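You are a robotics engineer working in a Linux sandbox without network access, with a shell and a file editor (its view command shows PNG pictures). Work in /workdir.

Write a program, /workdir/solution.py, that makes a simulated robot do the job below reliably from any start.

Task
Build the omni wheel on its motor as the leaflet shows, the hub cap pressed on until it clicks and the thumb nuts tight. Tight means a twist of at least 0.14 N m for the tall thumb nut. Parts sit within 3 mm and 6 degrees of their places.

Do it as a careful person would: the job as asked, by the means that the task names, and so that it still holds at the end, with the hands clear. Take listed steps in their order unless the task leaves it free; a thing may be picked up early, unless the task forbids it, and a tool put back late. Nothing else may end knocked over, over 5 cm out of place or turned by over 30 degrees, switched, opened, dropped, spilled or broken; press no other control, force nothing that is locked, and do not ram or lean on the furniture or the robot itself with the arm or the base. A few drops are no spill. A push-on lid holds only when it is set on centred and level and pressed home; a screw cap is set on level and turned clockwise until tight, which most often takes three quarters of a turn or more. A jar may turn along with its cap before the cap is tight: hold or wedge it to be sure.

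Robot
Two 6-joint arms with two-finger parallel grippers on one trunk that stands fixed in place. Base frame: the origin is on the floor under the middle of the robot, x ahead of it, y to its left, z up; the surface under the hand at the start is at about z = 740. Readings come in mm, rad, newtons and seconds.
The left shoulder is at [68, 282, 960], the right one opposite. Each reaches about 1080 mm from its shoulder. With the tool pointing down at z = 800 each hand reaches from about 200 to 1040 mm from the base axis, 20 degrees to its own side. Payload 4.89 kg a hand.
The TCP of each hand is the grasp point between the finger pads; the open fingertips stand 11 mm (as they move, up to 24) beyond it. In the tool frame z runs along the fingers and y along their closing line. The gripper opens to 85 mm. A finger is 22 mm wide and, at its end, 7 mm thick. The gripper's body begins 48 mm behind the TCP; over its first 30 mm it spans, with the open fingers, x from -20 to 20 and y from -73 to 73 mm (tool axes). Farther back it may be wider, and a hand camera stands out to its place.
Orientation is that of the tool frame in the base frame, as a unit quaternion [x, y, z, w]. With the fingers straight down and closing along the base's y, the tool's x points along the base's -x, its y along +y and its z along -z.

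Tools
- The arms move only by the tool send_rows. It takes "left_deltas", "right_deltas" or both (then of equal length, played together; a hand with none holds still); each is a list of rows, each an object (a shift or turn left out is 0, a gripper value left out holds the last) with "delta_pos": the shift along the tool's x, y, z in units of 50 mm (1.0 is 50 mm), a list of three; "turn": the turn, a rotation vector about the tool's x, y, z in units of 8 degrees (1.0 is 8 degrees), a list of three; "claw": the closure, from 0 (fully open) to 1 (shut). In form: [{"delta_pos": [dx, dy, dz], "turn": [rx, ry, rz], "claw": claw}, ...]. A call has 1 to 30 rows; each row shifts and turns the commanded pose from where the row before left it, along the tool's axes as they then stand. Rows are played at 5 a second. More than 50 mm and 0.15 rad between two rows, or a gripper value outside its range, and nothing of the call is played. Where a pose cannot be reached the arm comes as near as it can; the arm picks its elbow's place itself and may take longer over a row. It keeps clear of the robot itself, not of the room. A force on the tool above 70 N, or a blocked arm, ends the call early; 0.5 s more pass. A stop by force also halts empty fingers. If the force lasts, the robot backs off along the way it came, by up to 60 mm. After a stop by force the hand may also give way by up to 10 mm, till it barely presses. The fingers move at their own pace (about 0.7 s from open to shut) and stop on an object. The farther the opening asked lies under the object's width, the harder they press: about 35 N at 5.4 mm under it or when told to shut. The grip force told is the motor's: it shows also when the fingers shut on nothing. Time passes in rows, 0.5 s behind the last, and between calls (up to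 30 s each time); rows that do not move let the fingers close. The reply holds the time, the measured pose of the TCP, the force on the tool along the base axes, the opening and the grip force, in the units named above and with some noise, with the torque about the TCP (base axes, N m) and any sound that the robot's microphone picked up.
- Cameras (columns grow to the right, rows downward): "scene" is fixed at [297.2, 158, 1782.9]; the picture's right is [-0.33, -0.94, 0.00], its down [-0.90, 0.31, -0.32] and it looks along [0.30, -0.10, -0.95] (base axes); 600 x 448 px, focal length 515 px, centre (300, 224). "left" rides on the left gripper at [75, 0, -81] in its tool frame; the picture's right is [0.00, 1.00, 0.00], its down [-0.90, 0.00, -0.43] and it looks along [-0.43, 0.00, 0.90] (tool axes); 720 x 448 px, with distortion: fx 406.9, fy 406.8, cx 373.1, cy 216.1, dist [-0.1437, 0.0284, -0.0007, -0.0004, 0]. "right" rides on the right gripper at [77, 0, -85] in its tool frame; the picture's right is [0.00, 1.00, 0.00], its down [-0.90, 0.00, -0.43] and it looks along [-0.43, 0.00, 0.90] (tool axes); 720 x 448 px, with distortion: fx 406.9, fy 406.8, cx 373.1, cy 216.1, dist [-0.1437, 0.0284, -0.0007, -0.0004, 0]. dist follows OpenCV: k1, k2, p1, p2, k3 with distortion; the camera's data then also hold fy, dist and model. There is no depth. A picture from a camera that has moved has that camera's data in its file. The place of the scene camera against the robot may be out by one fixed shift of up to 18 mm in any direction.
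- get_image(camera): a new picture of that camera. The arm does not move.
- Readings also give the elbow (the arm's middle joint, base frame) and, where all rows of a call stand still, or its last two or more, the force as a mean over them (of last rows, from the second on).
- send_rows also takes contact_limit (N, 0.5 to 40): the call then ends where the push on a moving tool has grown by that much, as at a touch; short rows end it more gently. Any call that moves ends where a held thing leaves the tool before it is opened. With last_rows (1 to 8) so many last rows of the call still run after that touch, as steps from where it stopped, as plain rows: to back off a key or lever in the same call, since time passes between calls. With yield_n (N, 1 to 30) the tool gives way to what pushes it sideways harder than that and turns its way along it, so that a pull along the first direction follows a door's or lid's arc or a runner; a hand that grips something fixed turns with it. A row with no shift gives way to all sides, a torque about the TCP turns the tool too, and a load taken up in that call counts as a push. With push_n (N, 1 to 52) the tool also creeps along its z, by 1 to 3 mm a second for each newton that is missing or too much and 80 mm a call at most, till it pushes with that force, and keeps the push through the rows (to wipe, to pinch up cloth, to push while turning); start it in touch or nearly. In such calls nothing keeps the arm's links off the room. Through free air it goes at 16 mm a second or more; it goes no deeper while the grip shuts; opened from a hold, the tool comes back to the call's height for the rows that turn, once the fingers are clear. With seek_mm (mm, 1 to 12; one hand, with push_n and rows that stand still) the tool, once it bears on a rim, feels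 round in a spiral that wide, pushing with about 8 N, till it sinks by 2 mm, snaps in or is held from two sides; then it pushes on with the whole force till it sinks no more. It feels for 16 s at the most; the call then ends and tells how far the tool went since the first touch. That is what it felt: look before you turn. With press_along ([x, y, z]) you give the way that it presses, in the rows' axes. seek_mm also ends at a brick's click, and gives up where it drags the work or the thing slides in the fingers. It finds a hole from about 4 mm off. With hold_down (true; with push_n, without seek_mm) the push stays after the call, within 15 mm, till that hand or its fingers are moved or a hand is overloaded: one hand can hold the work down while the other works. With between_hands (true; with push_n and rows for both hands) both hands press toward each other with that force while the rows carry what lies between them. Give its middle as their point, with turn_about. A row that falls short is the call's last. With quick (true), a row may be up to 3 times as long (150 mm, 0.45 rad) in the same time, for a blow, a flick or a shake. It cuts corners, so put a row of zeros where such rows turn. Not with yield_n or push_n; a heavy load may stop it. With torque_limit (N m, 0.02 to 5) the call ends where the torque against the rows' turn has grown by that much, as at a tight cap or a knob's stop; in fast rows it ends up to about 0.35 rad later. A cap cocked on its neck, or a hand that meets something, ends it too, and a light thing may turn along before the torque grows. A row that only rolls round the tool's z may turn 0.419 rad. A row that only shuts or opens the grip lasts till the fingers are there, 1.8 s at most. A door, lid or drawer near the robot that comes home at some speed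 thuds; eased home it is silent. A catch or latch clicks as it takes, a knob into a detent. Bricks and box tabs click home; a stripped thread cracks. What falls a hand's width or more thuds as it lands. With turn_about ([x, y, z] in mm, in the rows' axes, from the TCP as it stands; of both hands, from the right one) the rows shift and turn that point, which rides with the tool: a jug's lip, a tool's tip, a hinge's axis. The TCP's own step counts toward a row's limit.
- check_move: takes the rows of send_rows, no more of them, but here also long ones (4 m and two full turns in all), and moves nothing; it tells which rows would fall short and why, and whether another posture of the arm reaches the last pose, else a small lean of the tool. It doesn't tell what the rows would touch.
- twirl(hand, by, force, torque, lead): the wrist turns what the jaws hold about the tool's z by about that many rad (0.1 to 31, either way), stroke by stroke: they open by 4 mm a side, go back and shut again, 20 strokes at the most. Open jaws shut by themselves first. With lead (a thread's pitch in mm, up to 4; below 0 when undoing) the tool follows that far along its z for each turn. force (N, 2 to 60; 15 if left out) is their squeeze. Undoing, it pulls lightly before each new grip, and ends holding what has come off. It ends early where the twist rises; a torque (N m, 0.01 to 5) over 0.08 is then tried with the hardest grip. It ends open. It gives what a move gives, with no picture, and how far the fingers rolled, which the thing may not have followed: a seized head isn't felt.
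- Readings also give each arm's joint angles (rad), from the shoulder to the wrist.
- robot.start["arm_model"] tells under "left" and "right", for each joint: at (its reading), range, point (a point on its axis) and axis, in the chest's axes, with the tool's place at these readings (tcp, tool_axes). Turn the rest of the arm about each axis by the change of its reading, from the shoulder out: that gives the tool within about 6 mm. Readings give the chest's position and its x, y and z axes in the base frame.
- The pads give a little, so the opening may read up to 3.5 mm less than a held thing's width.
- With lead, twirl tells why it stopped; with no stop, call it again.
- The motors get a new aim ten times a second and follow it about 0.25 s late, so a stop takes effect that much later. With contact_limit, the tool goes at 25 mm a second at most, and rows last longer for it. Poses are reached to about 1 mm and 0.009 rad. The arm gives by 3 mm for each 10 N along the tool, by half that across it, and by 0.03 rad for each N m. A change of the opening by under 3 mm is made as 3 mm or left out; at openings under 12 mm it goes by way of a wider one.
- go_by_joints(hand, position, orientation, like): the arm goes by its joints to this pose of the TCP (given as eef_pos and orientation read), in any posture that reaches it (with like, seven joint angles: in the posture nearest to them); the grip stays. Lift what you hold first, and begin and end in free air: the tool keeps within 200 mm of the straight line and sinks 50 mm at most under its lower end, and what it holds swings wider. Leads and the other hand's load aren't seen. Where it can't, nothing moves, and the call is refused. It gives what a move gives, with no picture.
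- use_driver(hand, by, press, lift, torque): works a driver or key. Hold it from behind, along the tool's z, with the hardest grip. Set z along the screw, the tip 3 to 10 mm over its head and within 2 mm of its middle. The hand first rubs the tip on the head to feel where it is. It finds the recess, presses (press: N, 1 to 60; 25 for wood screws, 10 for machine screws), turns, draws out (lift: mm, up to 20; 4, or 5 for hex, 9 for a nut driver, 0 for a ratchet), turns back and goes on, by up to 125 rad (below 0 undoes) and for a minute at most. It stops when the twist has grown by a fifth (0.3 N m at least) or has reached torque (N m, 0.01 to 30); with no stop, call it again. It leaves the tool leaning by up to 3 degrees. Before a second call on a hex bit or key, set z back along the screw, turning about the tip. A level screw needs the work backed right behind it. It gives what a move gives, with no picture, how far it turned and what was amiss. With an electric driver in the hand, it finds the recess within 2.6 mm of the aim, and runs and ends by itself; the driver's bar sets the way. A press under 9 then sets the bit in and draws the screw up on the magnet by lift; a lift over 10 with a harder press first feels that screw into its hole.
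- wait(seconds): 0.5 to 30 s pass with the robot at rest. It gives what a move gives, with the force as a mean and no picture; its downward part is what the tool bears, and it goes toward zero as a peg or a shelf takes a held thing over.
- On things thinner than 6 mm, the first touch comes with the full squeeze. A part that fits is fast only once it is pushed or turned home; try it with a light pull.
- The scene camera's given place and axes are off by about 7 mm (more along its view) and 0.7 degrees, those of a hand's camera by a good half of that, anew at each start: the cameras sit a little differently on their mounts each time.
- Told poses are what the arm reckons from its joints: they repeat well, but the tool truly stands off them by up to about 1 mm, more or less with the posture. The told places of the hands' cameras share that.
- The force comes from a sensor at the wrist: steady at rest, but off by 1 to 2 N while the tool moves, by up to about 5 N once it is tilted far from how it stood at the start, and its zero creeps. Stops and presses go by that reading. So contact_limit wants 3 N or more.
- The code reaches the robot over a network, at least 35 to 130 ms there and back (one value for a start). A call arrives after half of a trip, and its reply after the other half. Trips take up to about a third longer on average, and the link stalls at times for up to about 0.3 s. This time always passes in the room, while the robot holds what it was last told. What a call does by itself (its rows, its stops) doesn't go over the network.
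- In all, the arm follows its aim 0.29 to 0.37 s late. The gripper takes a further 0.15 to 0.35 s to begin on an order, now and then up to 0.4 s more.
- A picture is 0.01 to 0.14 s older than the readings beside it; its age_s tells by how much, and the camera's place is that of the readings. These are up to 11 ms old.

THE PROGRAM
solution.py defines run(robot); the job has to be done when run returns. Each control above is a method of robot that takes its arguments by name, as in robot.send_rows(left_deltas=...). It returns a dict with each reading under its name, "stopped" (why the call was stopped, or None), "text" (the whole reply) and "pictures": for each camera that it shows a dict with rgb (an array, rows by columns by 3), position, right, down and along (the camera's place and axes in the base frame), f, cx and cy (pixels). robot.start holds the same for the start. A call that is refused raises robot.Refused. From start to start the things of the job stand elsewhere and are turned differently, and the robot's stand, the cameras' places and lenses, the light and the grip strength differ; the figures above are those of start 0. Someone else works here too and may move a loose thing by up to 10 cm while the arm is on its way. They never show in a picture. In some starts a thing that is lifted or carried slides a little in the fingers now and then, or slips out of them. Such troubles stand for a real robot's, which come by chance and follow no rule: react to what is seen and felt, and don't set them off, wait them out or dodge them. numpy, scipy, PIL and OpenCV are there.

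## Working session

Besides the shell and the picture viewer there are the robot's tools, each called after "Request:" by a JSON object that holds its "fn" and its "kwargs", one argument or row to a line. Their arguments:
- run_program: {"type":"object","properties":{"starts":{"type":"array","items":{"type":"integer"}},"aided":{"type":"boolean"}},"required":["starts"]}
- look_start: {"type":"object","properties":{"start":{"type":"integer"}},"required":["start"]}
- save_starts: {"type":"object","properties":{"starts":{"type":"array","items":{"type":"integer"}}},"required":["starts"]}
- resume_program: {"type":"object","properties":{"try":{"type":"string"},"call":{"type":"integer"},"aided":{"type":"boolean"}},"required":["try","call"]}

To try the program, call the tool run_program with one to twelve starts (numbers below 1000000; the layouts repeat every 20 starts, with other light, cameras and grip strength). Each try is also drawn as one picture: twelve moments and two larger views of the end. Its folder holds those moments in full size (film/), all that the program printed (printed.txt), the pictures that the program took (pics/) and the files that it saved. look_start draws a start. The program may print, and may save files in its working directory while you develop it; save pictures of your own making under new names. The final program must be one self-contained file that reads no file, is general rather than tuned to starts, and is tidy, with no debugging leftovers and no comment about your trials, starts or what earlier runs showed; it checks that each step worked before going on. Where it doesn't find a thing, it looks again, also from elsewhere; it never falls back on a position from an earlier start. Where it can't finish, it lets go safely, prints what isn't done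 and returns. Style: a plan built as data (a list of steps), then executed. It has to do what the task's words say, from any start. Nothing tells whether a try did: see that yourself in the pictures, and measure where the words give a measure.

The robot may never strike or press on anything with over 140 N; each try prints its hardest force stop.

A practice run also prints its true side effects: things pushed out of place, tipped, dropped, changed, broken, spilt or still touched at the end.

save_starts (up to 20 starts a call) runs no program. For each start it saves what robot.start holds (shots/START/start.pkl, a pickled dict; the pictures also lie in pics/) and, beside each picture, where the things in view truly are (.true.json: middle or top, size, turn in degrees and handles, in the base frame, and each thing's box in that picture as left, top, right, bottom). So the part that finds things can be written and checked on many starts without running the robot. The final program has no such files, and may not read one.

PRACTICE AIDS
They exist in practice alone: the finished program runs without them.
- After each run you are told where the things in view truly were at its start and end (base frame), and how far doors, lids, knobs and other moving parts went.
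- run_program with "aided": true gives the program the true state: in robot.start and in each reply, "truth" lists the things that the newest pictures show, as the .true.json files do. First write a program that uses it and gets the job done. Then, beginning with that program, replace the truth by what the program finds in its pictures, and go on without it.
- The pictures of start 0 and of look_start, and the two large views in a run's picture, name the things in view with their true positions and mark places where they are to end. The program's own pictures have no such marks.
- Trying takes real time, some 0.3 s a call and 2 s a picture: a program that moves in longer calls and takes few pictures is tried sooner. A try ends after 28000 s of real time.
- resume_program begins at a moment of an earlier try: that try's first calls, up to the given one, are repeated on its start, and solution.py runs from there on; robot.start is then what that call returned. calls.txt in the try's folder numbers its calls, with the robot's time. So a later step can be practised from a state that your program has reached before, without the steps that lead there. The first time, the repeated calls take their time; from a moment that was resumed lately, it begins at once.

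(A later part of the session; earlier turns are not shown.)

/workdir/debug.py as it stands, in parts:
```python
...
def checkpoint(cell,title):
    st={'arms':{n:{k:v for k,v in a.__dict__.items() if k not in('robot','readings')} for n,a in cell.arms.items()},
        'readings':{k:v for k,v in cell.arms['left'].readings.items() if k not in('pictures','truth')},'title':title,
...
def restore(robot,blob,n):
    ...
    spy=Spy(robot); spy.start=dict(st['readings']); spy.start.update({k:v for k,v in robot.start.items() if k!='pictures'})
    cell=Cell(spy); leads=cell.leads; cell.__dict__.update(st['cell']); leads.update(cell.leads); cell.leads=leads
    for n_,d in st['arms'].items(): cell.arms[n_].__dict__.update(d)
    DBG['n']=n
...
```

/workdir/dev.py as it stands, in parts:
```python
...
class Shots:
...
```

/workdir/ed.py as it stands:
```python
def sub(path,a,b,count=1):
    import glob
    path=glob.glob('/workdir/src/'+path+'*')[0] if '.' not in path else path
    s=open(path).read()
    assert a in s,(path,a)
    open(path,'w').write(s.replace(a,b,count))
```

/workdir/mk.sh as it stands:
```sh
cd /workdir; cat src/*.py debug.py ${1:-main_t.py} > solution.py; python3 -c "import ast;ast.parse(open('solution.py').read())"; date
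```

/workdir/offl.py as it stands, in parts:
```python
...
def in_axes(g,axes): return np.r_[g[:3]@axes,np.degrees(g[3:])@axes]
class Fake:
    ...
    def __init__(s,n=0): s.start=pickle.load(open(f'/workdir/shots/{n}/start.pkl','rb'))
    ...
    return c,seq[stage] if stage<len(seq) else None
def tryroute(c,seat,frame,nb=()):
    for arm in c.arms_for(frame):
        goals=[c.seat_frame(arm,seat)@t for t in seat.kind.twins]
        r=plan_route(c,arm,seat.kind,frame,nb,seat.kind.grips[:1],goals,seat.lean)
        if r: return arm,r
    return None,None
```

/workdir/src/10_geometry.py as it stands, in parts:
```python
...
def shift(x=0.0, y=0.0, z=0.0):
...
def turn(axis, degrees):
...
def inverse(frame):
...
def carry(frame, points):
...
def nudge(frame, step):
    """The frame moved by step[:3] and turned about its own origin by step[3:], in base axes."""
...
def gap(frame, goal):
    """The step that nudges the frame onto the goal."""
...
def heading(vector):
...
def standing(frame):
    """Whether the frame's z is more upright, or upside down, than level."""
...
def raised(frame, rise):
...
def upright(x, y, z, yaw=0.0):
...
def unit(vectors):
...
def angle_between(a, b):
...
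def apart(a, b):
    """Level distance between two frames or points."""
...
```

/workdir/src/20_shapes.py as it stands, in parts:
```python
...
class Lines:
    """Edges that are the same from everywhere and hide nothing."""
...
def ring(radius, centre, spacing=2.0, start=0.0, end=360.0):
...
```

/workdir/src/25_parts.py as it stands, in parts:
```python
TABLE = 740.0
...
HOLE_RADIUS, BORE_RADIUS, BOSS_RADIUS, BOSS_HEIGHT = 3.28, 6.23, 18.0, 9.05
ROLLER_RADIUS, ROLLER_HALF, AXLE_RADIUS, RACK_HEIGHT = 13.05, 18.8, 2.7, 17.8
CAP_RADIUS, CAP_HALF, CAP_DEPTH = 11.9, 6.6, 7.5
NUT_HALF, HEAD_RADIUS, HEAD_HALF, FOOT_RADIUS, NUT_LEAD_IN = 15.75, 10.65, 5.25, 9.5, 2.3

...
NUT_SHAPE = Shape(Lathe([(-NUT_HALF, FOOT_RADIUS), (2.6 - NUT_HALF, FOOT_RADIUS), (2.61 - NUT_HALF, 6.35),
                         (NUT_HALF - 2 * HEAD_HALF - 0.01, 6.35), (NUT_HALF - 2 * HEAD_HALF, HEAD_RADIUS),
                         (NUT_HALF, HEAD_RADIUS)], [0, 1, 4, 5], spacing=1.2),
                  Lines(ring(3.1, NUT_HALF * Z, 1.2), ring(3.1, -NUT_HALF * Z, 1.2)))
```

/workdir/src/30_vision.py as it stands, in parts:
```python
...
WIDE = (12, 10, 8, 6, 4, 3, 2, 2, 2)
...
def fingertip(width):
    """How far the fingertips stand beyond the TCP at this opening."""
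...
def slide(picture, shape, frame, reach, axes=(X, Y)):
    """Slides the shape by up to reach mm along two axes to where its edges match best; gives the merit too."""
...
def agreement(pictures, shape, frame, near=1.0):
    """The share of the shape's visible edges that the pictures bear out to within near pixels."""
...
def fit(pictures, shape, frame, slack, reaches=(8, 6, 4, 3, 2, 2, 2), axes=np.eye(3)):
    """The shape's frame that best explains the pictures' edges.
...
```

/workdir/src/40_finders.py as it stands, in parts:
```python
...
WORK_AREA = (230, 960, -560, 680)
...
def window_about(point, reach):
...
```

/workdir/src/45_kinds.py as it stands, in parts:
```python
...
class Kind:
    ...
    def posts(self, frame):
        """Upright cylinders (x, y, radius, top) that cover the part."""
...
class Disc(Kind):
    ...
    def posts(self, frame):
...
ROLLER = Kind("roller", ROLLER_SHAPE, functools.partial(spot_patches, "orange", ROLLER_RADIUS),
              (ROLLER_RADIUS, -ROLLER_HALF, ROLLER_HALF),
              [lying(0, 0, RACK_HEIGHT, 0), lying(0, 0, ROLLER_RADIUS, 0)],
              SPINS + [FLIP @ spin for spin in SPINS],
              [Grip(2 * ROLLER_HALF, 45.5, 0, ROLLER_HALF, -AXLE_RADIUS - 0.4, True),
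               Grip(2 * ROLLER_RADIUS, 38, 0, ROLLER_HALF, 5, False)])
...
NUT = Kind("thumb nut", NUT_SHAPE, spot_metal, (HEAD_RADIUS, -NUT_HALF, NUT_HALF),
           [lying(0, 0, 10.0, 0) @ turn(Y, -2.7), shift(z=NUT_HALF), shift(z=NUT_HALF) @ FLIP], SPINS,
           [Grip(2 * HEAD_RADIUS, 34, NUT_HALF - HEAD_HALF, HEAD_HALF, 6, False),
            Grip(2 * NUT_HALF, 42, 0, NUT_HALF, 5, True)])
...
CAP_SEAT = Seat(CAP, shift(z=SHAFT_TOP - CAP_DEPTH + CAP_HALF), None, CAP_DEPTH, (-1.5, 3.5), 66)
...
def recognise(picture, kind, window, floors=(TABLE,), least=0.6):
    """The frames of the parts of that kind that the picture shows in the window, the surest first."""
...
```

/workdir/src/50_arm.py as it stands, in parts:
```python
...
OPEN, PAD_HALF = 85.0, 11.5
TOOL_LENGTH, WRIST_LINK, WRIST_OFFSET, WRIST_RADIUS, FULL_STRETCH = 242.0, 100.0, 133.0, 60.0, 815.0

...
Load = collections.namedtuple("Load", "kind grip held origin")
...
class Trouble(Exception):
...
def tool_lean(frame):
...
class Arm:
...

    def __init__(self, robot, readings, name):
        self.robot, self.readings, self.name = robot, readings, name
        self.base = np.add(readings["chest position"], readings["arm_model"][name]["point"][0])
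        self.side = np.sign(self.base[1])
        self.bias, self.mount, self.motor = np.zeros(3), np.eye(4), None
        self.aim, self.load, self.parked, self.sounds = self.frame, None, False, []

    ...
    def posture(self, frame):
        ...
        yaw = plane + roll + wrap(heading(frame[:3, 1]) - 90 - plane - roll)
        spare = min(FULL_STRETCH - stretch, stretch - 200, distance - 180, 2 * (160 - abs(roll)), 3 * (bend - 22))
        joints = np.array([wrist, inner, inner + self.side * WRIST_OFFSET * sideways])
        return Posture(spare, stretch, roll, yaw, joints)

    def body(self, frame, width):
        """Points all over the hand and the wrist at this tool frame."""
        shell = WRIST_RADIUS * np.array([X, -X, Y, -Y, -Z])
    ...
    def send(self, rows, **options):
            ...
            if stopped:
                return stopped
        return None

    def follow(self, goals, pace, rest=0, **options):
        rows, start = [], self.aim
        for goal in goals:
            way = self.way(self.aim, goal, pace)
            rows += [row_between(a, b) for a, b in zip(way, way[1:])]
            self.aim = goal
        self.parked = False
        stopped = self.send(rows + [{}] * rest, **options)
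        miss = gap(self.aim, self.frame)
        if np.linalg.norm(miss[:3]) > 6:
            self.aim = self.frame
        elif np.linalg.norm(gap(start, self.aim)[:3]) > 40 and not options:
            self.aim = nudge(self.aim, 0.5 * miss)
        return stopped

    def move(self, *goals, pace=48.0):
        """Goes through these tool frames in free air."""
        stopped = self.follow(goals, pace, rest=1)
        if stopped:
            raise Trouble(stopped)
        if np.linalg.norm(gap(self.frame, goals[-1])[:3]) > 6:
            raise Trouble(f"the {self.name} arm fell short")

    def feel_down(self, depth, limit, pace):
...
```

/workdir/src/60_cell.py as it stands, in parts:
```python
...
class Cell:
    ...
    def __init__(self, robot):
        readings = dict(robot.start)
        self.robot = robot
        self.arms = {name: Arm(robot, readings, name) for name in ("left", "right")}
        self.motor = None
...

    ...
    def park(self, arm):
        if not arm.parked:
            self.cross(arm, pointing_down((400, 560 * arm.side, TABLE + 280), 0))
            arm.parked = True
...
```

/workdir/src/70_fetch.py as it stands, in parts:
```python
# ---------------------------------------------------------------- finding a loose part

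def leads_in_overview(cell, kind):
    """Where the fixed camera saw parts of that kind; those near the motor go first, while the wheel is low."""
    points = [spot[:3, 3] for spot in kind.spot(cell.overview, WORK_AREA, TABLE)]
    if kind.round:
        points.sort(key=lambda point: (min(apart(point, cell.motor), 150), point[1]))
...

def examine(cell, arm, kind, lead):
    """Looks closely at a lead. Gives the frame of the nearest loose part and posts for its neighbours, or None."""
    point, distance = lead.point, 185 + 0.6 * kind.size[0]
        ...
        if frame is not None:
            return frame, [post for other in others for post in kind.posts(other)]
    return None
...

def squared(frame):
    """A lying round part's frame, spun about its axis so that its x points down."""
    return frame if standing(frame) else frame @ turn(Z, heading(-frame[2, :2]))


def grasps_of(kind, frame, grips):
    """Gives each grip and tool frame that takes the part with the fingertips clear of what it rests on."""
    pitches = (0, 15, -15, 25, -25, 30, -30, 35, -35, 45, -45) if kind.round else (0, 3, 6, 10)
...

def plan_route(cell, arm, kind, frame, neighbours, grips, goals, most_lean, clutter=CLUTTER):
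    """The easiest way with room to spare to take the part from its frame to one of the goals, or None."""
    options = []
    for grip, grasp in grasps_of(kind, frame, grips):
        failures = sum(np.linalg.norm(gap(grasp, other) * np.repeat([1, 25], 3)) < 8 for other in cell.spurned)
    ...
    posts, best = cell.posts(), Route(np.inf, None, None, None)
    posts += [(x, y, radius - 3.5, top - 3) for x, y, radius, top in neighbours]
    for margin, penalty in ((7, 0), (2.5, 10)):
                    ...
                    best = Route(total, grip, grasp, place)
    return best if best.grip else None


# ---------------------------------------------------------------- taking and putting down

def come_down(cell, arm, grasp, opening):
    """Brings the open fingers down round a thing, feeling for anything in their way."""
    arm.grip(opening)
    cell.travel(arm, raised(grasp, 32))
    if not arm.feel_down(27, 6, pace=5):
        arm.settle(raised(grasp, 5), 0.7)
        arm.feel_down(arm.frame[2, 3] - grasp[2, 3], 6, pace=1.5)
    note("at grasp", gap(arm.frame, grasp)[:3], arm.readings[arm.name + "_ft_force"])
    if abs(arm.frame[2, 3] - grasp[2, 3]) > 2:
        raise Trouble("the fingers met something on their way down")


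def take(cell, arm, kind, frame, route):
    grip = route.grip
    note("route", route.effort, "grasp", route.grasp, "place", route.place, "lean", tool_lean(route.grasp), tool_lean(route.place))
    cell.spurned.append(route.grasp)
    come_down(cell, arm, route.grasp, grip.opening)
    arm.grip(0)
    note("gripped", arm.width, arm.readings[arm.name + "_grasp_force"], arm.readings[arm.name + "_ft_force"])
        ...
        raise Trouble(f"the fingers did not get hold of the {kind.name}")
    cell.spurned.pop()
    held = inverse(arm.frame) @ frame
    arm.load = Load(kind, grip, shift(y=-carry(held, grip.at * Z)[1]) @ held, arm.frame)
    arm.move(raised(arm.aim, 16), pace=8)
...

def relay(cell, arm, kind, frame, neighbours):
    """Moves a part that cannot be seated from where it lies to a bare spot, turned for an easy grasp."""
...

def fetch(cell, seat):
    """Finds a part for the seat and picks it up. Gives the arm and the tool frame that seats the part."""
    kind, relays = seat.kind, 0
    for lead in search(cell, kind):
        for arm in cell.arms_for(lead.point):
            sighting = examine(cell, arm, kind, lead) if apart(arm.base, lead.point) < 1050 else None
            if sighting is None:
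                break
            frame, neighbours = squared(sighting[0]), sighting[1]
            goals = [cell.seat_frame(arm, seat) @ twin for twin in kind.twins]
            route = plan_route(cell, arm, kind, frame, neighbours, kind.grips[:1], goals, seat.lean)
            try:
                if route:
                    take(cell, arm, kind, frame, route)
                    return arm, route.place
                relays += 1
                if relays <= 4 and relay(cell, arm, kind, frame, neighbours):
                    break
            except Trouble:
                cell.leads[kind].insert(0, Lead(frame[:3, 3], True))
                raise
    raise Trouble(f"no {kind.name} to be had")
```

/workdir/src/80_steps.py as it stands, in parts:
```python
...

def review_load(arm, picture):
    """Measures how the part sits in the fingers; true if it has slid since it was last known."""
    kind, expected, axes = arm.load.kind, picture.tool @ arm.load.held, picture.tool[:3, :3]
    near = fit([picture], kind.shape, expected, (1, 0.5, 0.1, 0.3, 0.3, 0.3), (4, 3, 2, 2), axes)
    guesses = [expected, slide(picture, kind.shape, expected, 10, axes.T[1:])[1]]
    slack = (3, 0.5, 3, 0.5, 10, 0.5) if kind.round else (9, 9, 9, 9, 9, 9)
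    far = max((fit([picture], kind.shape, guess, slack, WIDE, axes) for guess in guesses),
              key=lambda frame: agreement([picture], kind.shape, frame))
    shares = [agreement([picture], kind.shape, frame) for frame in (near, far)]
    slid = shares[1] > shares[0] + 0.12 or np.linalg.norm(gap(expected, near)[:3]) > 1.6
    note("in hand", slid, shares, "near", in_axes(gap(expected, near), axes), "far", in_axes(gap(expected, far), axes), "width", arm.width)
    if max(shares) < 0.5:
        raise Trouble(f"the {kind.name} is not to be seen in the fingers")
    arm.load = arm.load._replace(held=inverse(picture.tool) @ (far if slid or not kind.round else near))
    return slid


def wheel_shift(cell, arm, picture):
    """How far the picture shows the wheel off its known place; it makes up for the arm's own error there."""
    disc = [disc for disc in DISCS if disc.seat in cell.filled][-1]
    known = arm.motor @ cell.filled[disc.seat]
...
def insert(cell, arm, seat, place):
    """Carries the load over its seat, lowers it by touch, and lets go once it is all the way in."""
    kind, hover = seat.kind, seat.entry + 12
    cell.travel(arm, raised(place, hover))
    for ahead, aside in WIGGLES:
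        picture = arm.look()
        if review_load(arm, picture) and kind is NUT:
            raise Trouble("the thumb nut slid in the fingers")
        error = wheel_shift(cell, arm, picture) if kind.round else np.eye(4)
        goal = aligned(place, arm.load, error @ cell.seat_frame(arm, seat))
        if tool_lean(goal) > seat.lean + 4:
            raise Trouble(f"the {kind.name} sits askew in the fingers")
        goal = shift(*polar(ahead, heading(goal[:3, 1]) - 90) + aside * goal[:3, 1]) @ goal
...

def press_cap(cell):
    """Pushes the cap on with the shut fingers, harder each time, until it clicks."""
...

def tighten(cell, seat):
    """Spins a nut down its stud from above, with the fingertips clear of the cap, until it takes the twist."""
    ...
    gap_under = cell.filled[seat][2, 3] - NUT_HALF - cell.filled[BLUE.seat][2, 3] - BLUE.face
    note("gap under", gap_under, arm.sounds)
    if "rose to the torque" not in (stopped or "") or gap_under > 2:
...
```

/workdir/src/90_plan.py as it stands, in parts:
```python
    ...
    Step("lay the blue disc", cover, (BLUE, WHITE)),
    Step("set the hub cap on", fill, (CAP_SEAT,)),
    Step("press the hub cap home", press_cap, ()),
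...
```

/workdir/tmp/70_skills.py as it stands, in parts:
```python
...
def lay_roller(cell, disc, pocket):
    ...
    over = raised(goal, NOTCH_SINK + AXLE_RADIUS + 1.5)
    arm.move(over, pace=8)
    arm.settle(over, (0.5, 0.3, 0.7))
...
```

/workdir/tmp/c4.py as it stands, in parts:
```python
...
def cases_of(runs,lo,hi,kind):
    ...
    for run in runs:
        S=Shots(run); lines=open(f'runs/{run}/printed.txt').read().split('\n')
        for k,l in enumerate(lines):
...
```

View /workdir/tmp/o.png

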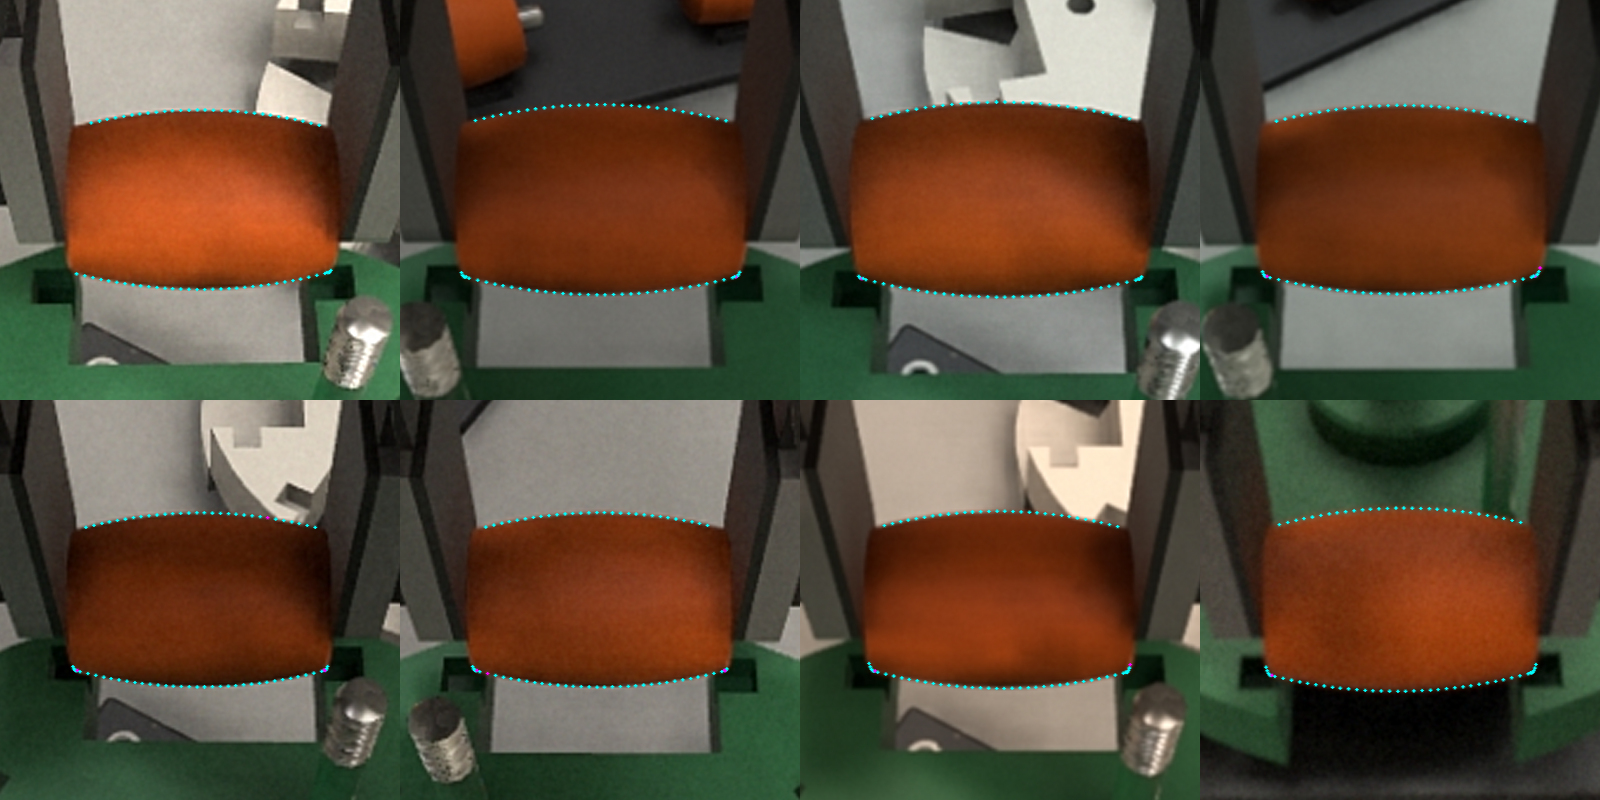

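```bash
cd /workdir && cp -r src src_old2 && cat > tmp/e1.py <<'E'
exec(open('ed.py').read())
# shapes
sub('25','ROLLER_RADIUS, ROLLER_HALF, AXLE_RADIUS, RACK_HEIGHT = 13.05,','ROLLER_RADIUS, ROLLER_HALF, AXLE_RADIUS, RACK_HEIGHT = 12.95,')
sub('25','= 15.75, 10.65, 5.25, 9.5, 2.3','= 16.1, 10.5, 5.6, 9.55, 2.3')
sub('25','''                         (NUT_HALF, HEAD_RADIUS)], [0, 1, 4, 5], spacing=1.2),
                  Lines(ring(3.1, NUT_HALF * Z, 1.2), ring(3.1, -NUT_HALF * Z, 1.2)))''','''                         (NUT_HALF - 0.85, HEAD_RADIUS), (NUT_HALF, 9.9)], [0, 1, 4, 5, 6], spacing=1.2),
                  Lines(ring(3.05, NUT_HALF * Z, 1.2), ring(3.05, -NUT_HALF * Z, 1.2)))''')
sub('45','turn(Y, -2.7)','turn(Y, -2.5)')
# arms
sub('50','''TOOL_LENGTH, WRIST_LINK''','''PARK = np.array([400, 560, TABLE + 280])
TOOL_LENGTH, WRIST_LINK''')
sub('50','''    def __init__(self, robot, readings, name):
        self.robot, self.readings, self.name = robot, readings, name''','''    def __init__(self, robot, readings, sounds, name):
        self.robot, self.readings, self.sounds, self.name = robot, readings, sounds, name''')
sub('50','''        self.bias, self.mount''','''        self.other_arm = np.linspace(self.base[:2] * (1, -1), PARK[:2] * (1, -self.side), 4)
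        self.bias, self.mount''')
sub('50','self.aim, self.load, self.parked, self.sounds = self.frame, None, False, []','self.aim, self.load, self.parked = self.frame, None, False')
sub('50','''        spare = min(FULL_STRETCH - stretch, stretch - 200, distance - 180, 2 * (160 - abs(roll)), 3 * (bend - 22))
        joints = np.array([wrist, inner, inner + self.side * WRIST_OFFSET * sideways])
''','''        joints = np.array([wrist, inner, inner + self.side * WRIST_OFFSET * sideways])
        to_other = np.hypot(*(np.r_[joints[:, :2], [frame[:2, 3]]][:, None] - self.other_arm).T).min()
        spare = min(FULL_STRETCH - stretch, stretch - 200, distance - 180, to_other - 210,
                    2 * (160 - abs(roll)), 3 * (bend - 22))
''')
sub('50','''        miss = gap(self.aim, self.frame)
        if np.linalg.norm(miss[:3]) > 6:
            self.aim = self.frame
        elif np.linalg.norm(gap(start, self.aim)[:3]) > 40 and not options:
            self.aim = nudge(self.aim, 0.5 * miss)
        return stopped

    def move(self, *goals, pace=48.0):
        """Goes through these tool frames in free air."""
        stopped = self.follow(goals, pace, rest=1)
        if stopped:
            raise Trouble(stopped)
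        if np.linalg.norm(gap(self.frame, goals[-1])[:3]) > 6:
            raise Trouble(f"the {self.name} arm fell short")
''','''        return stopped

    def move(self, *goals, pace=48.0):
        """Goes through these tool frames in free air."""
        start = self.aim
        stopped = self.follow(goals, pace, rest=1)
        miss = gap(goals[-1], self.frame)
        if stopped or np.linalg.norm(miss[:3]) > 6:
            self.aim = self.frame
            raise Trouble(stopped or f"the {self.name} arm fell short")
        if np.linalg.norm(gap(start, self.aim)[:3]) > 40:
            self.aim = nudge(self.aim, 0.5 * miss)
''')
sub('50','''        rows, start = [], self.aim
''','''        rows = []
''')
sub('50','''        stopped = self.send(rows + [{}] * rest, **options)
        return stopped
''','''        return self.send(rows + [{}] * rest, **options)
''')
sub('60','''        self.robot = robot
        self.arms = {name: Arm(robot, readings, name) for name in ("left", "right")}''','''        self.robot, self.sounds = robot, []
        self.arms = {name: Arm(robot, readings, self.sounds, name) for name in ("left", "right")}''')
sub('60','pointing_down((400, 560 * arm.side, TABLE + 280), 0)','pointing_down(PARK * (1, arm.side, 1), 0)')
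# fetch
s=open('src/70_fetch.py').read()
s=s[:s.index('def relay(cell')]+'''def fetch(cell, seat):
    """Finds a part for the seat and picks it up. Gives the arm and the tool frame that seats the part."""
    kind, relays = seat.kind, 0
    for lead in search(cell, kind):
        arm = cell.arms_for(lead.point)[0]
        sighting = examine(cell, arm, kind, lead) if apart(arm.base, lead.point) < 1050 else None
        for planner, other in itertools.product((direct_route, relay_route), cell.arms_for(lead.point)):
            route = sighting and planner(cell, other, seat, sighting)
            if route and other is not arm:
                arm, sighting = other, examine(cell, other, kind, lead._replace(point=sighting.frame[:3, 3]))
                route = sighting and planner(cell, arm, seat, sighting)
            if route:
                take(cell, arm, kind, sighting.frame, route)
                if planner is direct_route:
                    return arm, route.place
                put_down(cell, arm, route.place)
                relays += 1
                break
        if relays > 3:
            break
    raise Trouble(f"no {kind.name} to be had")
'''
open('src/70_fetch.py','w').write(s)
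sub('70','''    return best if best.grip else None
''','''    return best if best.grip else None


def direct_route(cell, arm, seat, sighting):
    """The route that takes the part straight to the seat."""
    goals = [cell.seat_frame(arm, seat) @ twin for twin in seat.kind.twins]
    return plan_route(cell, arm, seat.kind, sighting, seat.kind.grips[:1], goals, seat.lean)


def relay_route(cell, arm, seat, sighting):
    """The route that takes the part to a bare spot, and leaves it so that it has a direct route from there."""
    kind, spot = seat.kind, cell.free_spot(arm)
    rests = [upright(*spot, yaw) @ rest for rest in kind.rests
             for yaw in ([0] if kind.round and standing(rest) else range(0, 360, 30))]
    onward = [direct_route(cell, arm, seat, Sighting(rest, [])) for rest in rests]
    note("relay to", spot, [r and round(r.effort) for r in onward])
    for _, index in sorted((route.effort, index) for index, route in enumerate(onward) if route):
        goals = [rests[index] @ twin for twin in kind.twins]
        route = plan_route(cell, arm, kind, sighting, kind.grips, goals, 50, clutter=15)
        if route:
            return route
    return None
''')
sub('70','''def plan_route(cell, arm, kind, frame, neighbours, grips, goals, most_lean, clutter=CLUTTER):
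    """The easiest way with room to spare to take the part from its frame to one of the goals, or None."""
    options = []
''','''def plan_route(cell, arm, kind, sighting, grips, goals, most_lean, clutter=CLUTTER):
    """The easiest way with room to spare to take the sighted part to one of the goals, or None."""
    frame, options = sighting.frame, []
''')
sub('70','for x, y, radius, top in neighbours]','for x, y, radius, top in sighting.neighbours]')
sub('70','''def squared(frame):
    """A lying round part's frame, spun about its axis so that its x points down."""
    return frame if standing(frame) else frame @ turn(Z, heading(-frame[2, :2]))


''','')
sub('70','''def examine(cell, arm, kind, lead):
    """Looks closely at a lead. Gives the frame of the nearest loose part and posts for its neighbours, or None."""''','''def squared(frame):
    """A lying round part's frame, spun about its axis so that its x points down."""
    return frame if standing(frame) else frame @ turn(Z, heading(-frame[2, :2]))


def examine(cell, arm, kind, lead):
    """Looks closely at a lead. Gives a sighting of the nearest loose part, or None."""''')
sub('70','return frame, [post for other in others for post in kind.posts(other)]','return Sighting(squared(frame), [post for other in others for post in kind.posts(other)])')
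sub('70','''# ---------------------------------------------------------------- finding a loose part
''','''# ---------------------------------------------------------------- finding a loose part

# A part's frame, and posts that cover the like parts round it.
Sighting = collections.namedtuple("Sighting", "frame neighbours")

''')
sub('70','''    cell.spurned.append(route.grasp)
    come_down''','''    cell.spurned.append(route.grasp)
    cell.leads[kind].insert(0, Lead(frame[:3, 3], True))
    come_down''')
sub('70','''    cell.spurned.pop()
''','''    cell.spurned.pop()
    cell.leads[kind].pop(0)
''')
# steps
s=open('src/80_steps.py').read()
a=s.index('def review_load'); b=s.index('def wheel_shift')
s=s[:a]+'''def review_load(arm, picture):
    """Measures how the part sits in the fingers, where it may have slid."""
    kind, expected, axes = arm.load.kind, picture.tool @ arm.load.held, picture.tool[:3, :3]
    slack = (3, 0.5, 3, 0.5, 10, 0.5) if kind.round else (9, 9, 9, 9, 9, 9)
    guesses = [nudge(expected, np.r_[0, 0, 0, np.radians(swing) * axes[:, 1]]) for swing in (0, -9, 9)]
    guesses += [slide(picture, kind.shape, guess, 10, (Y @ axes.T, Z @ axes.T))[1] for guess in guesses]
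    frames = [fit([picture], kind.shape, guess, slack, reaches, axes)
              for guess in guesses for reaches in (WIDE, (3, 2, 2, 2))]
    frame = max(frames, key=lambda frame: agreement([picture], kind.shape, frame, 0.7))
    note("in hand", agreement([picture], kind.shape, frame), in_axes(gap(expected, frame), axes), "width", arm.width)
    if agreement([picture], kind.shape, frame) < 0.5:
        raise Trouble(f"the {kind.name} is not to be seen in the fingers")
    sight = unit(expected[:3, 3] - picture.eye)
    depth = sight @ gap(expected, frame)[:3]
    if kind.round and abs(depth) < 2.6:  # a small part's outline tells its distance no better than this
        frame = shift(*-0.8 * depth * sight) @ frame
    arm.load = arm.load._replace(held=inverse(picture.tool) @ frame)


'''+s[b:]
open('src/80_steps.py','w').write(s)
sub('80','''    kind, hover = seat.kind, seat.entry + 12
''','''    kind, hover, posts = seat.kind, seat.entry + 12, cell.posts()
''')
sub('80','''        if review_load(arm, picture) and kind is NUT:
            raise Trouble("the thumb nut slid in the fingers")
''','''        review_load(arm, picture)
''')
sub('80','''        if tool_lean(goal) > seat.lean + 4:
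''','''        cramped = tool_lean(goal) > 12 and not cell.clear(arm.body(goal, arm.width + 7.5), posts, 0, goal[:3, 3])
        if cramped or tool_lean(goal) > seat.lean + 4:
''')
s=open('src/80_steps.py').read()
a=s.index('def press_cap'); b=s.index('def tighten')
s=s[:a]+'''def set_cap(cell):
    cell.sounds.clear()
    fill(cell, CAP_SEAT)


def press_cap(cell):
    """Pushes the cap on with the shut fingers, harder each time, until it has clicked."""
    if CAP_SEAT not in cell.filled:
        set_cap(cell)
    arm = wheel_arm(cell)
    top = cell.seat_frame(arm, CAP_SEAT)[:3, 3] + CAP_HALF * Z
    over = pointing_down(top + (fingertip(0) + 5) * Z, arm.azimuth(top))
    cell.travel(arm, raised(over, 10))
    arm.grip(0)
    for force in (25, 33, 40):
        arm.settle(over, 0.7)
        arm.feel_down(29, force, pace=1)
        clicked = re.search("snap|click", " ".join(cell.sounds))
        note("press", force, gap(over, arm.frame)[:3], cell.sounds)
        arm.move(raised(over, 0 if not clicked else 10), pace=8)
        if clicked:
            break
    if not inspect(cell, arm, CAP_SEAT):
        raise Trouble("the hub cap is not on the shaft")
    if not clicked:
        raise Trouble("the hub cap did not click")


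'''+s[b:]
open('src/80_steps.py','w').write(s)
sub('80','arm.move(raised(over, 0 if not clicked else 10), pace=8)','arm.move(over, pace=8)')
sub('80','note("gap under", gap_under, arm.sounds)','note("gap under", gap_under, cell.sounds)')
sub('90','Step("set the hub cap on", fill, (CAP_SEAT,))','Step("set the hub cap on", set_cap, ())')
sub('debug.py',"if k not in('robot','readings')}","if k not in('robot','readings','sounds')}")
sub('debug.py',"cell=Cell(spy); leads=cell.leads; cell.__dict__.update(st['cell']);","cell=Cell(spy); leads=cell.leads; cell.sounds+=st['cell'].pop('sounds',[]); cell.__dict__.update(st['cell']);")
sub('debug.py',"cell.arms[n_].__dict__.update(d)","d.pop('sounds',0); cell.arms[n_].__dict__.update(d)")
s=open('offl.py').read(); s=s[:s.index('def tryroute')]+'''def tryroute(c,seat,frame,nb=()):
    for arm in c.arms_for(frame):
        r=direct_route(c,arm,seat,Sighting(frame,list(nb)))
        if r: return arm,r
    return None,None
'''; open('offl.py','w').write(s)
E
python3 tmp/e1.py && sh mk.sh && cat > tmp/c5.py <<'E'
__name__='x'
exec(open('tmp/c3.py').read())
import types
note=lambda *a:None
rng=np.random.default_rng(0)
cases=inhand_cases([f'013_start{s}' for s in (21,23,26,27,28)])
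def est(pic,exp,kind):
    arm=types.SimpleNamespace(load=Load(kind,kind.grips[0],inverse(pic.tool)@exp,None),width=0)
    try: review_load(arm,pic)
    except Trouble: return None
    return pic.tool@arm.load.held
t=time.time()
for run,p,pic,exp in cases:
    axes=pic.tool[:3,:3]; F=est(pic,exp,NUT); out=[]
    for k in range(3):
        d=np.r_[axes@(rng.uniform(-5,5,3)*(1,0,1)),axes[:,1]*np.radians(rng.uniform(-12,12))]
        G=est(pic,nudge(F,d),NUT)
        out.append(None if G is None else (round(float(np.linalg.norm((carry(G,-16*Z)-carry(F,-16*Z))[:2])),1),round(float(angle_between(G[:3,2],F[:3,2])),1)))
    print(run,p,in_axes(gap(exp,F),axes),round(agreement([pic],NUT_SHAPE,F),2),out)
print(time.time()-t)
E
python3 tmp/c5.py
```

```text
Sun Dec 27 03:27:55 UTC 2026
013_start21 37 [-0.7   0.23 -0.13  0.06 -0.73 -0.08] 0.78 [(1.0, 0.0), (0.4, 0.3), (2.2, 0.1)]
013_start23 38 [-1.48  0.41 -0.96 -0.1  -0.12 -0.17] 0.78 [(0.1, 0.1), (0.2, 0.1), (0.3, 0.1)]
013_start23 41 [-0.87  0.6  -0.39  0.01  0.43  0.02] 0.75 [(1.2, 0.2), (0.2, 0.0), (0.8, 0.0)]
013_start23 44 [-0.7   0.29 -0.23 -0.13  0.6  -0.21] 0.74 [(1.2, 0.1), (0.2, 0.1), (0.5, 0.1)]
013_start26 35 [-0.27  0.34 -0.16 -0.2  -1.04  0.17] 0.92 [(0.1, 0.1), (0.0, 0.1), (1.5, 0.1)]
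013_start26 40 [ 0.36  0.1   0.47 -0.04  0.38  0.04] 0.88 [(0.6, 0.2), (0.9, 0.1), (1.6, 0.1)]
013_start26 50 [-0.44  0.32 -0.45 -0.09  0.05 -0.15] 0.87 [(0.1, 0.1), (0.2, 0.0), (0.4, 0.0)]
013_start27 36 [ 0.44  0.17  0.06 -0.15 -0.25  0.15] 0.87 [(0.7, 0.1), (0.6, 0.1), (0.6, 0.1)]
013_start27 41 [-0.21 -0.07  0.41 -0.01  3.85  0.01] 0.68 [(1.9, 0.1), (2.4, 0.0), (1.1, 0.1)]
013_start27 42 [ 0.25 -0.17  0.59 -0.11  3.94  0.15] 0.76 [(3.2, 0.2), (1.0, 0.2), (0.7, 0.2)]
013_start27 49 [ 0.38 -0.21  0.09  0.18  0.98 -0.19] 0.84 [(0.1, 3.9), (0.1, 4.0), (1.3, 4.0)]
013_start28 38 [-0.46  0.29 -0.27  0.01  0.73  0.02] 0.86 [(0.0, 0.0), (0.7, 0.1), (0.8, 0.0)]
013_start28 41 [-0.52  0.37 -0.36 -0.05  0.35 -0.08] 0.84 [(0.0, 0.1), (0.1, 0.0), (0.3, 0.1)]
013_start28 44 [-0.65 -0.01 -0.42  0.2   0.19  0.29] 0.85 [(0.2, 0.1), (0.4, 0.3), (0.0, 0.1)]
013_start28 52 [-1.09  0.21 -0.82  0.2  -0.03  0.29] 0.86 [(0.0, 0.1), (0.1, 0.1), (0.8, 0.1)]
013_start28 55 [-0.81 -0.04 -0.76 -0.07  0.39 -0.1 ] 0.86 [(0.2, 0.1), (0.7, 0.0), (0.9, 0.0)]
013_start28 58 [-1.12  0.3  -0.91  0.03 -0.21  0.05] 0.89 [(0.1, 0.0), (0.0, 0.1), (0.1, 0.0)]
013_start28 61 [-0.42  0.36 -0.35  0.1   0.09  0.17] 0.88 [(0.1, 0.1), (0.8, 0.0), (0.1, 0.1)]
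013_start28 72 [ 0.99  0.59  0.55 -0.16  0.33  0.14] 0.9 [(1.2, 0.1), (0.5, 0.1), (1.6, 0.1)]
013_start28 77 [ 0.7   0.55  0.32 -0.09 -0.06  0.09] 0.9 [(0.6, 0.1), (0.5, 0.0), (1.2, 0.1)]
013_start28 80 [ 1.05  0.19  0.44 -0.09  0.26  0.09] 0.88 [(0.8, 0.0), (0.7, 1.0), (1.0, 0.1)]
013_start28 83 [ 1.01  0.46  0.54 -0.03  0.35  0.03] 0.91 [(2.2, 0.1), (0.2, 0.0), (0.7, 0.0)]
24.615432262420654
```

```bash
cd /workdir && cat > tmp/e2.py <<'E'
exec(open('ed.py').read())
sub('80','''    frame = max(frames, key=lambda frame: agreement([picture], kind.shape, frame, 0.7))
''','''    frame = max(frames, key=lambda frame: agreement([picture], kind.shape, frame)
                - 0.025 * min(angle_between(frame[:3, 2], expected[:3, 2]), 4))
''')
sub('80',"if kind.round and abs(depth) < 2.6:  # a small part's outline tells its distance no better than this","if kind is ROLLER and abs(depth) < 2.6:  # a roller's outline tells its distance no better than this")
E
python3 tmp/e2.py; python3 tmp/c5.py
cat > tmp/c6.py <<'E'
exec(open('offl.py').read())
import re
_n=note; note=lambda *a:None
# replay the recorded nut recognitions with the new shape
for s in (21,23,26,27,28):
    run=f'013_start{s}'; S=Shots(run); L=open(f'runs/{run}/printed.txt').read().split('\n'); k=0
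    for l in L:
        m=re.match(r'\[c\d+ p(\d+) t\d+\] (examine thumb nut|sweep) \[([^\]]*)\] (True|False)?',l)
        if not m: continue
        k+=1
        if k>7: break
        pic=S[int(m.group(1))]; pt=np.array([float(x) for x in m.group(3).split()])
        t=time.time()
        if m.group(2)=='sweep': fs=recognise(pic,NUT,WORK_AREA,least=0.5)
        else: fs=recognise(pic,NUT,window_about(pt,140),(TABLE,TABLE+12,TABLE+26) if m.group(4)=='True' else (TABLE,),0.55)
        print(s,l[l.index('p'):][:230]); print('      ->',[(f[:3,3].round(1).tolist(),round(heading(f[:3,2])),round(float(agreement([pic],NUT_SHAPE,f)),2)) for f in fs],round(time.time()-t,1))
E
python3 tmp/c6.py
```

```text
013_start21 37 [-1.27  0.19  0.72  0.08 -0.85 -0.1 ] 0.81 [(0.1, 0.1), (0.2, 0.1), (0.0, 0.2)]
013_start23 38 [-1.86  0.4  -0.46 -0.1  -0.15 -0.17] 0.8 [(0.1, 0.1), (0.1, 0.1), (0.1, 0.1)]
013_start23 41 [-1.36  0.6   0.25  0.    0.47  0.01] 0.79 [(0.2, 0.2), (0.1, 0.1), (0.1, 0.1)]
013_start23 44 [-1.29  0.27  0.6  -0.11  0.71 -0.18] 0.79 [(0.0, 0.1), (0.1, 0.1), (0.1, 0.1)]
013_start26 35 [-0.31  0.34 -0.11 -0.2  -1.04  0.17] 0.92 [(0.1, 0.1), (0.1, 0.1), (0.0, 0.1)]
013_start26 40 [-0.02  0.1   1.01 -0.04  0.25  0.04] 0.88 [(0.2, 0.7), (0.1, 0.0), (0.0, 0.0)]
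013_start26 50 [-0.26  0.3  -0.69 -0.07  0.06 -0.14] 0.88 [(0.0, 0.1), (0.1, 0.1), (0.1, 0.1)]
013_start27 36 [ 0.83  0.15 -0.53 -0.17 -0.2   0.14] 0.87 [(0.0, 0.1), (0.0, 0.1), (0.1, 0.1)]
013_start27 41 [-0.82 -0.15  0.69  0.    0.67 -0.  ] 0.76 [(0.6, 3.1), (0.4, 3.2), (0.5, 3.1)]
013_start27 42 [-0.53 -0.16  1.73 -0.11  3.94  0.15] 0.84 [(0.2, 0.1), (0.1, 0.2), (0.3, 0.2)]
013_start27 49 [ 0.68 -0.23 -0.37  0.17  0.98 -0.18] 0.87 [(0.7, 3.8), (0.6, 4.1), (0.6, 4.0)]
013_start28 38 [-0.61  0.28 -0.07  0.01  0.72  0.02] 0.86 [(0.1, 0.1), (0.1, 0.1), (0.0, 0.0)]
013_start28 41 [-0.52  0.38 -0.36 -0.05  0.36 -0.09] 0.85 [(0.0, 0.0), (0.1, 0.1), (0.1, 0.1)]
013_start28 44 [-0.76 -0.01 -0.27  0.15  0.21  0.32] 0.87 [(0.1, 0.1), (0.0, 0.1), (0.1, 0.1)]
013_start28 52 [-1.18  0.19 -0.71  0.21 -0.06  0.31] 0.87 [(0.1, 0.1), (0.1, 0.1), (0.0, 0.1)]
013_start28 55 [-0.63 -0.03 -1.01 -0.07  0.35 -0.1 ] 0.86 [(0.1, 0.1), (0.0, 0.1), (0.0, 0.1)]
013_start28 58 [-0.9   0.31 -1.18  0.03 -0.17  0.04] 0.9 [(0.0, 0.0), (0.1, 0.1), (0.1, 0.1)]
013_start28 61 [-0.32  0.37 -0.48  0.08  0.11  0.14] 0.89 [(0.0, 0.1), (0.1, 0.1), (0.1, 0.1)]
013_start28 72 [ 1.2   0.59  0.24 -0.14  0.31  0.17] 0.89 [(0.1, 0.1), (0.1, 0.1), (0.1, 0.1)]
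013_start28 77 [ 0.96  0.55 -0.06 -0.09 -0.08  0.1 ] 0.89 [(0.0, 0.0), (0.0, 0.0), (0.4, 1.1)]
013_start28 80 [ 1.54  0.19 -0.3  -0.09  0.26  0.09] 0.93 [(0.1, 0.0), (0.1, 0.0), (0.1, 0.0)]
013_start28 83 [ 1.23  0.46  0.2  -0.03  0.35  0.03] 0.91 [(0.1, 0.0), (0.1, 0.0), (0.1, 0.0)]
24.4796462059021
21 p31 t328] sweep [ 430. -300.  740.] [(([ 463., -206.]), 0.82), (([501.,  40.]), 0.64)]
      -> [([462.4, -205.7, 750.0], 172, 0.75), ([491.3, 45.1, 756.1], 115, 0.74)] 1.8
21 p32 t338] examine thumb nut [ 462.55 -205.75  750.  ] False [(([ 461.5, -206.7,  750. ]), 0.82)]
      -> [([461.2, -206.6, 750.0], 171, 0.83)] 0.2
21 p34 t368] examine thumb nut [ 461.33 -206.57  750.35] True [(([ 396.3, -253.4,  747.6]), 0.91), (([ 508.1, -131.8,  773.8]), 0.62)]
      -> [([396.4, -253.4, 748.3], -72, 0.9)] 3.0
21 p35 t373] examine thumb nut [ 396.32 -253.36  747.63] True [(([ 396.9, -252.5,  749. ]), 0.93)]
      -> [([396.9, -252.6, 749.9], -72, 0.91)] 2.9
21 p40 t601] examine thumb nut [500.8   40.29 750.  ] False [(([500.8,  43. , 750. ]), 0.86), (([366.9,  52.9, 750. ]), 0.84)]
      -> [([366.9, 53.3, 750.0], 98, 0.85), ([500.5, 43.0, 750.0], 179, 0.8)] 1.1
21 p43 t641] examine thumb nut [363.15 248.06 749.93] True [(([361.9, 247.9, 751.2]), 0.88), (([485.5, 144.1, 745.8]), 0.67)]
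      -> [([362.8, 247.5, 748.9], 110, 0.86), ([480.7, 148.0, 750.9], 99, 0.62)] 1.7
21 p46 t681] examine thumb nut [363.33 357.26 750.  ] True [(([364.6, 358.3, 751.1]), 0.81)]
      -> [([365.2, 358.2, 749.4], 128, 0.78)] 1.1
23 p32 t321] sweep [ 430. -300.  740.] [(([ 535., -283.]), 0.84), (([ 555., -225.]), 0.75)]
      -> [([535.3, -283.2, 750.0], 4, 0.84), ([555.0, -225.3, 750.0], -170, 0.67)] 1.8
23 p33 t325] examine thumb nut [ 534.86 -283.21  750.  ] False [(([ 555. , -224.9,  750. ]), 0.79), (([ 534.7, -282.7,  750. ]), 0.74)]
      -> [([554.8, -224.9, 750.0], -170, 0.76), ([535.1, -282.7, 750.0], 4, 0.72)] 1.0
23 p35 t350] examine thumb nut [ 537.87 -257.46  740.  ] True [(([ 555.5, -224.5,  749.5]), 0.8), (([ 593.4, -277.8,  747. ]), 0.75), (([ 513. , -105.8,  750.4]), 0.59)]
      -> [([555.3, -224.5, 749.4], -170, 0.76), ([592.2, -277.9, 748.1], 177, 0.74)] 5.4
23 p36 t356] examine thumb nut [ 555.52 -224.5   749.51] True [(([ 592.3, -278.3,  748.1]), 0.77), (([ 554.8, -225. ,  750.8]), 0.72), (([489.5, -82.7, 775.2]), 0.67)]
      -> [([592.0, -278.3, 748.2], 177, 0.78), ([555.5, -224.7, 748.9], -170, 0.69)] 3.3
23 p39 t395] examine thumb nut [ 560.11 -223.91  749.96] True [(([ 553.2, -223.9,  751.9]), 0.86), (([ 592.2, -278.2,  748.1]), 0.8), (([ 713.5, -131.3,  781.3]), 0.63)]
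      -> [([554.2, -223.6, 749.3], -170, 0.79), ([713.7, -126.7, 782.1], 144, 0.75), ([591.9, -278.2, 748.1], 177, 0.72)] 3.2
23 p42 t432] examine thumb nut [ 559.54 -222.4   748.87] True [(([ 553. , -223.6,  751.4]), 0.81), (([ 592.2, -278.3,  747.9]), 0.74), (([ 723.4, -127.7,  774.1]), 0.64)]
      -> [([553.9, -223.3, 749.0], -170, 0.81), ([592.2, -278.3, 747.5], 177, 0.71), ([719.2, -127.3, 777.9], 81, 0.58)] 3.2
26 p32 t362] sweep [ 430. -300.  740.] [(([ 632., -340.]), 0.87), (([ 436., -122.]), 0.81)]
      -> [([632.5, -339.8, 750.0], -11, 0.86), ([435.8, -121.3, 750.0], 77, 0.82)] 2.1
26 p33 t366] examine thumb nut [ 632.05 -339.82  750.  ] False [(([ 631.7, -339.5,  750. ]), 0.84)]
      -> [([632.1, -339.6, 750.0], -11, 0.82)] 0.8
26 p38 t587] examine thumb nut [ 435.7  -121.68  750.  ] False [(([ 434.4, -122.7,  750. ]), 0.88)]
      -> [([434.4, -122.4, 750.0], 78, 0.88)] 0.3
26 p43 t814] sweep [ 430. -300.  740.] []
      -> [] 1.8
26 p44 t819] sweep [ 720. -300.  740.] [(([637.,  -5.]), 0.82)]
      -> [([637.6, -4.6, 750.0], -8, 0.79)] 1.7
26 p45 t830] examine thumb nut [637.43  -4.68 750.  ] False [(([636.5,  -3.1, 750. ]), 0.91)]
      -> [([636.8, -3.2, 750.0], -9, 0.92)] 0.3
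26 p48 t873] examine thumb nut [429.   135.85 749.87] True [(([428.7, 136.8, 751.3]), 0.93), (([585.4,  56.8, 760.3]), 0.58)]
      -> [([429.0, 136.5, 750.0], -178, 0.86), ([586.2, 57.5, 758.5], -75, 0.56)] 2.9
27 p33 t346] sweep [ 430. -300.  740.] [(([ 633., -294.]), 0.86), (([ 396., -203.]), 0.59)]
      -> [([634.0, -294.1, 750.0], -7, 0.83), ([393.9, -204.1, 756.1], 145, 0.62)] 1.4
27 p34 t351] examine thumb nut [ 633.42 -293.98  750.  ] False [(([ 694.5, -391.8,  750. ]), 0.87), (([ 633.8, -294.2,  750. ]), 0.76)]
      -> [([694.6, -392.2, 750.0], -70, 0.85), ([634.2, -294.3, 750.0], -6, 0.75)] 0.4
27 p39 t570] examine thumb nut [ 395.73 -203.31  755.75] False [(([ 403.7, -195.4,  750. ]), 0.68)]
      -> [([403.9, -195.0, 750.0], 50, 0.67)] 0.3
27 p45 t808] sweep [ 430. -300.  740.] []
      -> [] 1.0
27 p46 t812] sweep [ 720. -300.  740.] [(([ 692., -382.]), 0.54)]
      -> [] 1.3
27 p47 t816] examine thumb nut [ 691.79 -382.04  755.75] False [(([ 694.4, -392.1,  750. ]), 0.86)]
      -> [([694.5, -392.4, 750.0], -70, 0.82)] 0.6
28 p32 t320] sweep [ 430. -300.  740.] [(([432.,   5.]), 0.86), (([ 717., -346.]), 0.6), (([ 352., -536.]), 0.6), (([528.,  64.]), 0.56)]
      -> [([432.1, 5.7, 750.0], 51, 0.88), ([527.9, 63.8, 750.0], -32, 0.67), ([716.8, -346.3, 756.1], -70, 0.61), ([352.6, -535.6, 750.0], 1, 0.57)] 1.5
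28 p33 t325] examine thumb nut [431.78   5.36 750.  ] False [(([431.9,   4.7, 750. ]), 0.82)]
      -> [([432.2, 5.0, 750.0], 50, 0.83)] 0.6
28 p36 t365] examine thumb nut [ 385.64 -149.95  749.74] True [(([ 383. , -148.9,  750.6]), 0.91)]
      -> [([383.2, -148.9, 749.8], -100, 0.89)] 1.0
28 p39 t413] examine thumb nut [ 383.99 -144.29  748.43] True [(([ 382.9, -149.3,  750. ]), 0.8)]
      -> [([383.1, -149.3, 749.2], -100, 0.79)] 1.0
28 p42 t462] examine thumb nut [ 384.11 -144.63  748.3 ] True [(([ 382.7, -148. ,  750.4]), 0.85)]
      -> [([383.0, -147.9, 749.4], -101, 0.81)] 1.0
28 p47 t680] examine thumb nut [ 716.73 -346.14  755.75] False [(([ 725.9, -347.9,  750. ]), 0.85)]
      -> [([726.3, -347.8, 750.0], 9, 0.83)] 0.4
28 p50 t721] examine thumb nut [ 386.01 -150.01  749.17] True [(([ 383.7, -149.4,  752.2]), 0.87)]
      -> [([384.5, -148.8, 749.6], -100, 0.83)] 1.7
```

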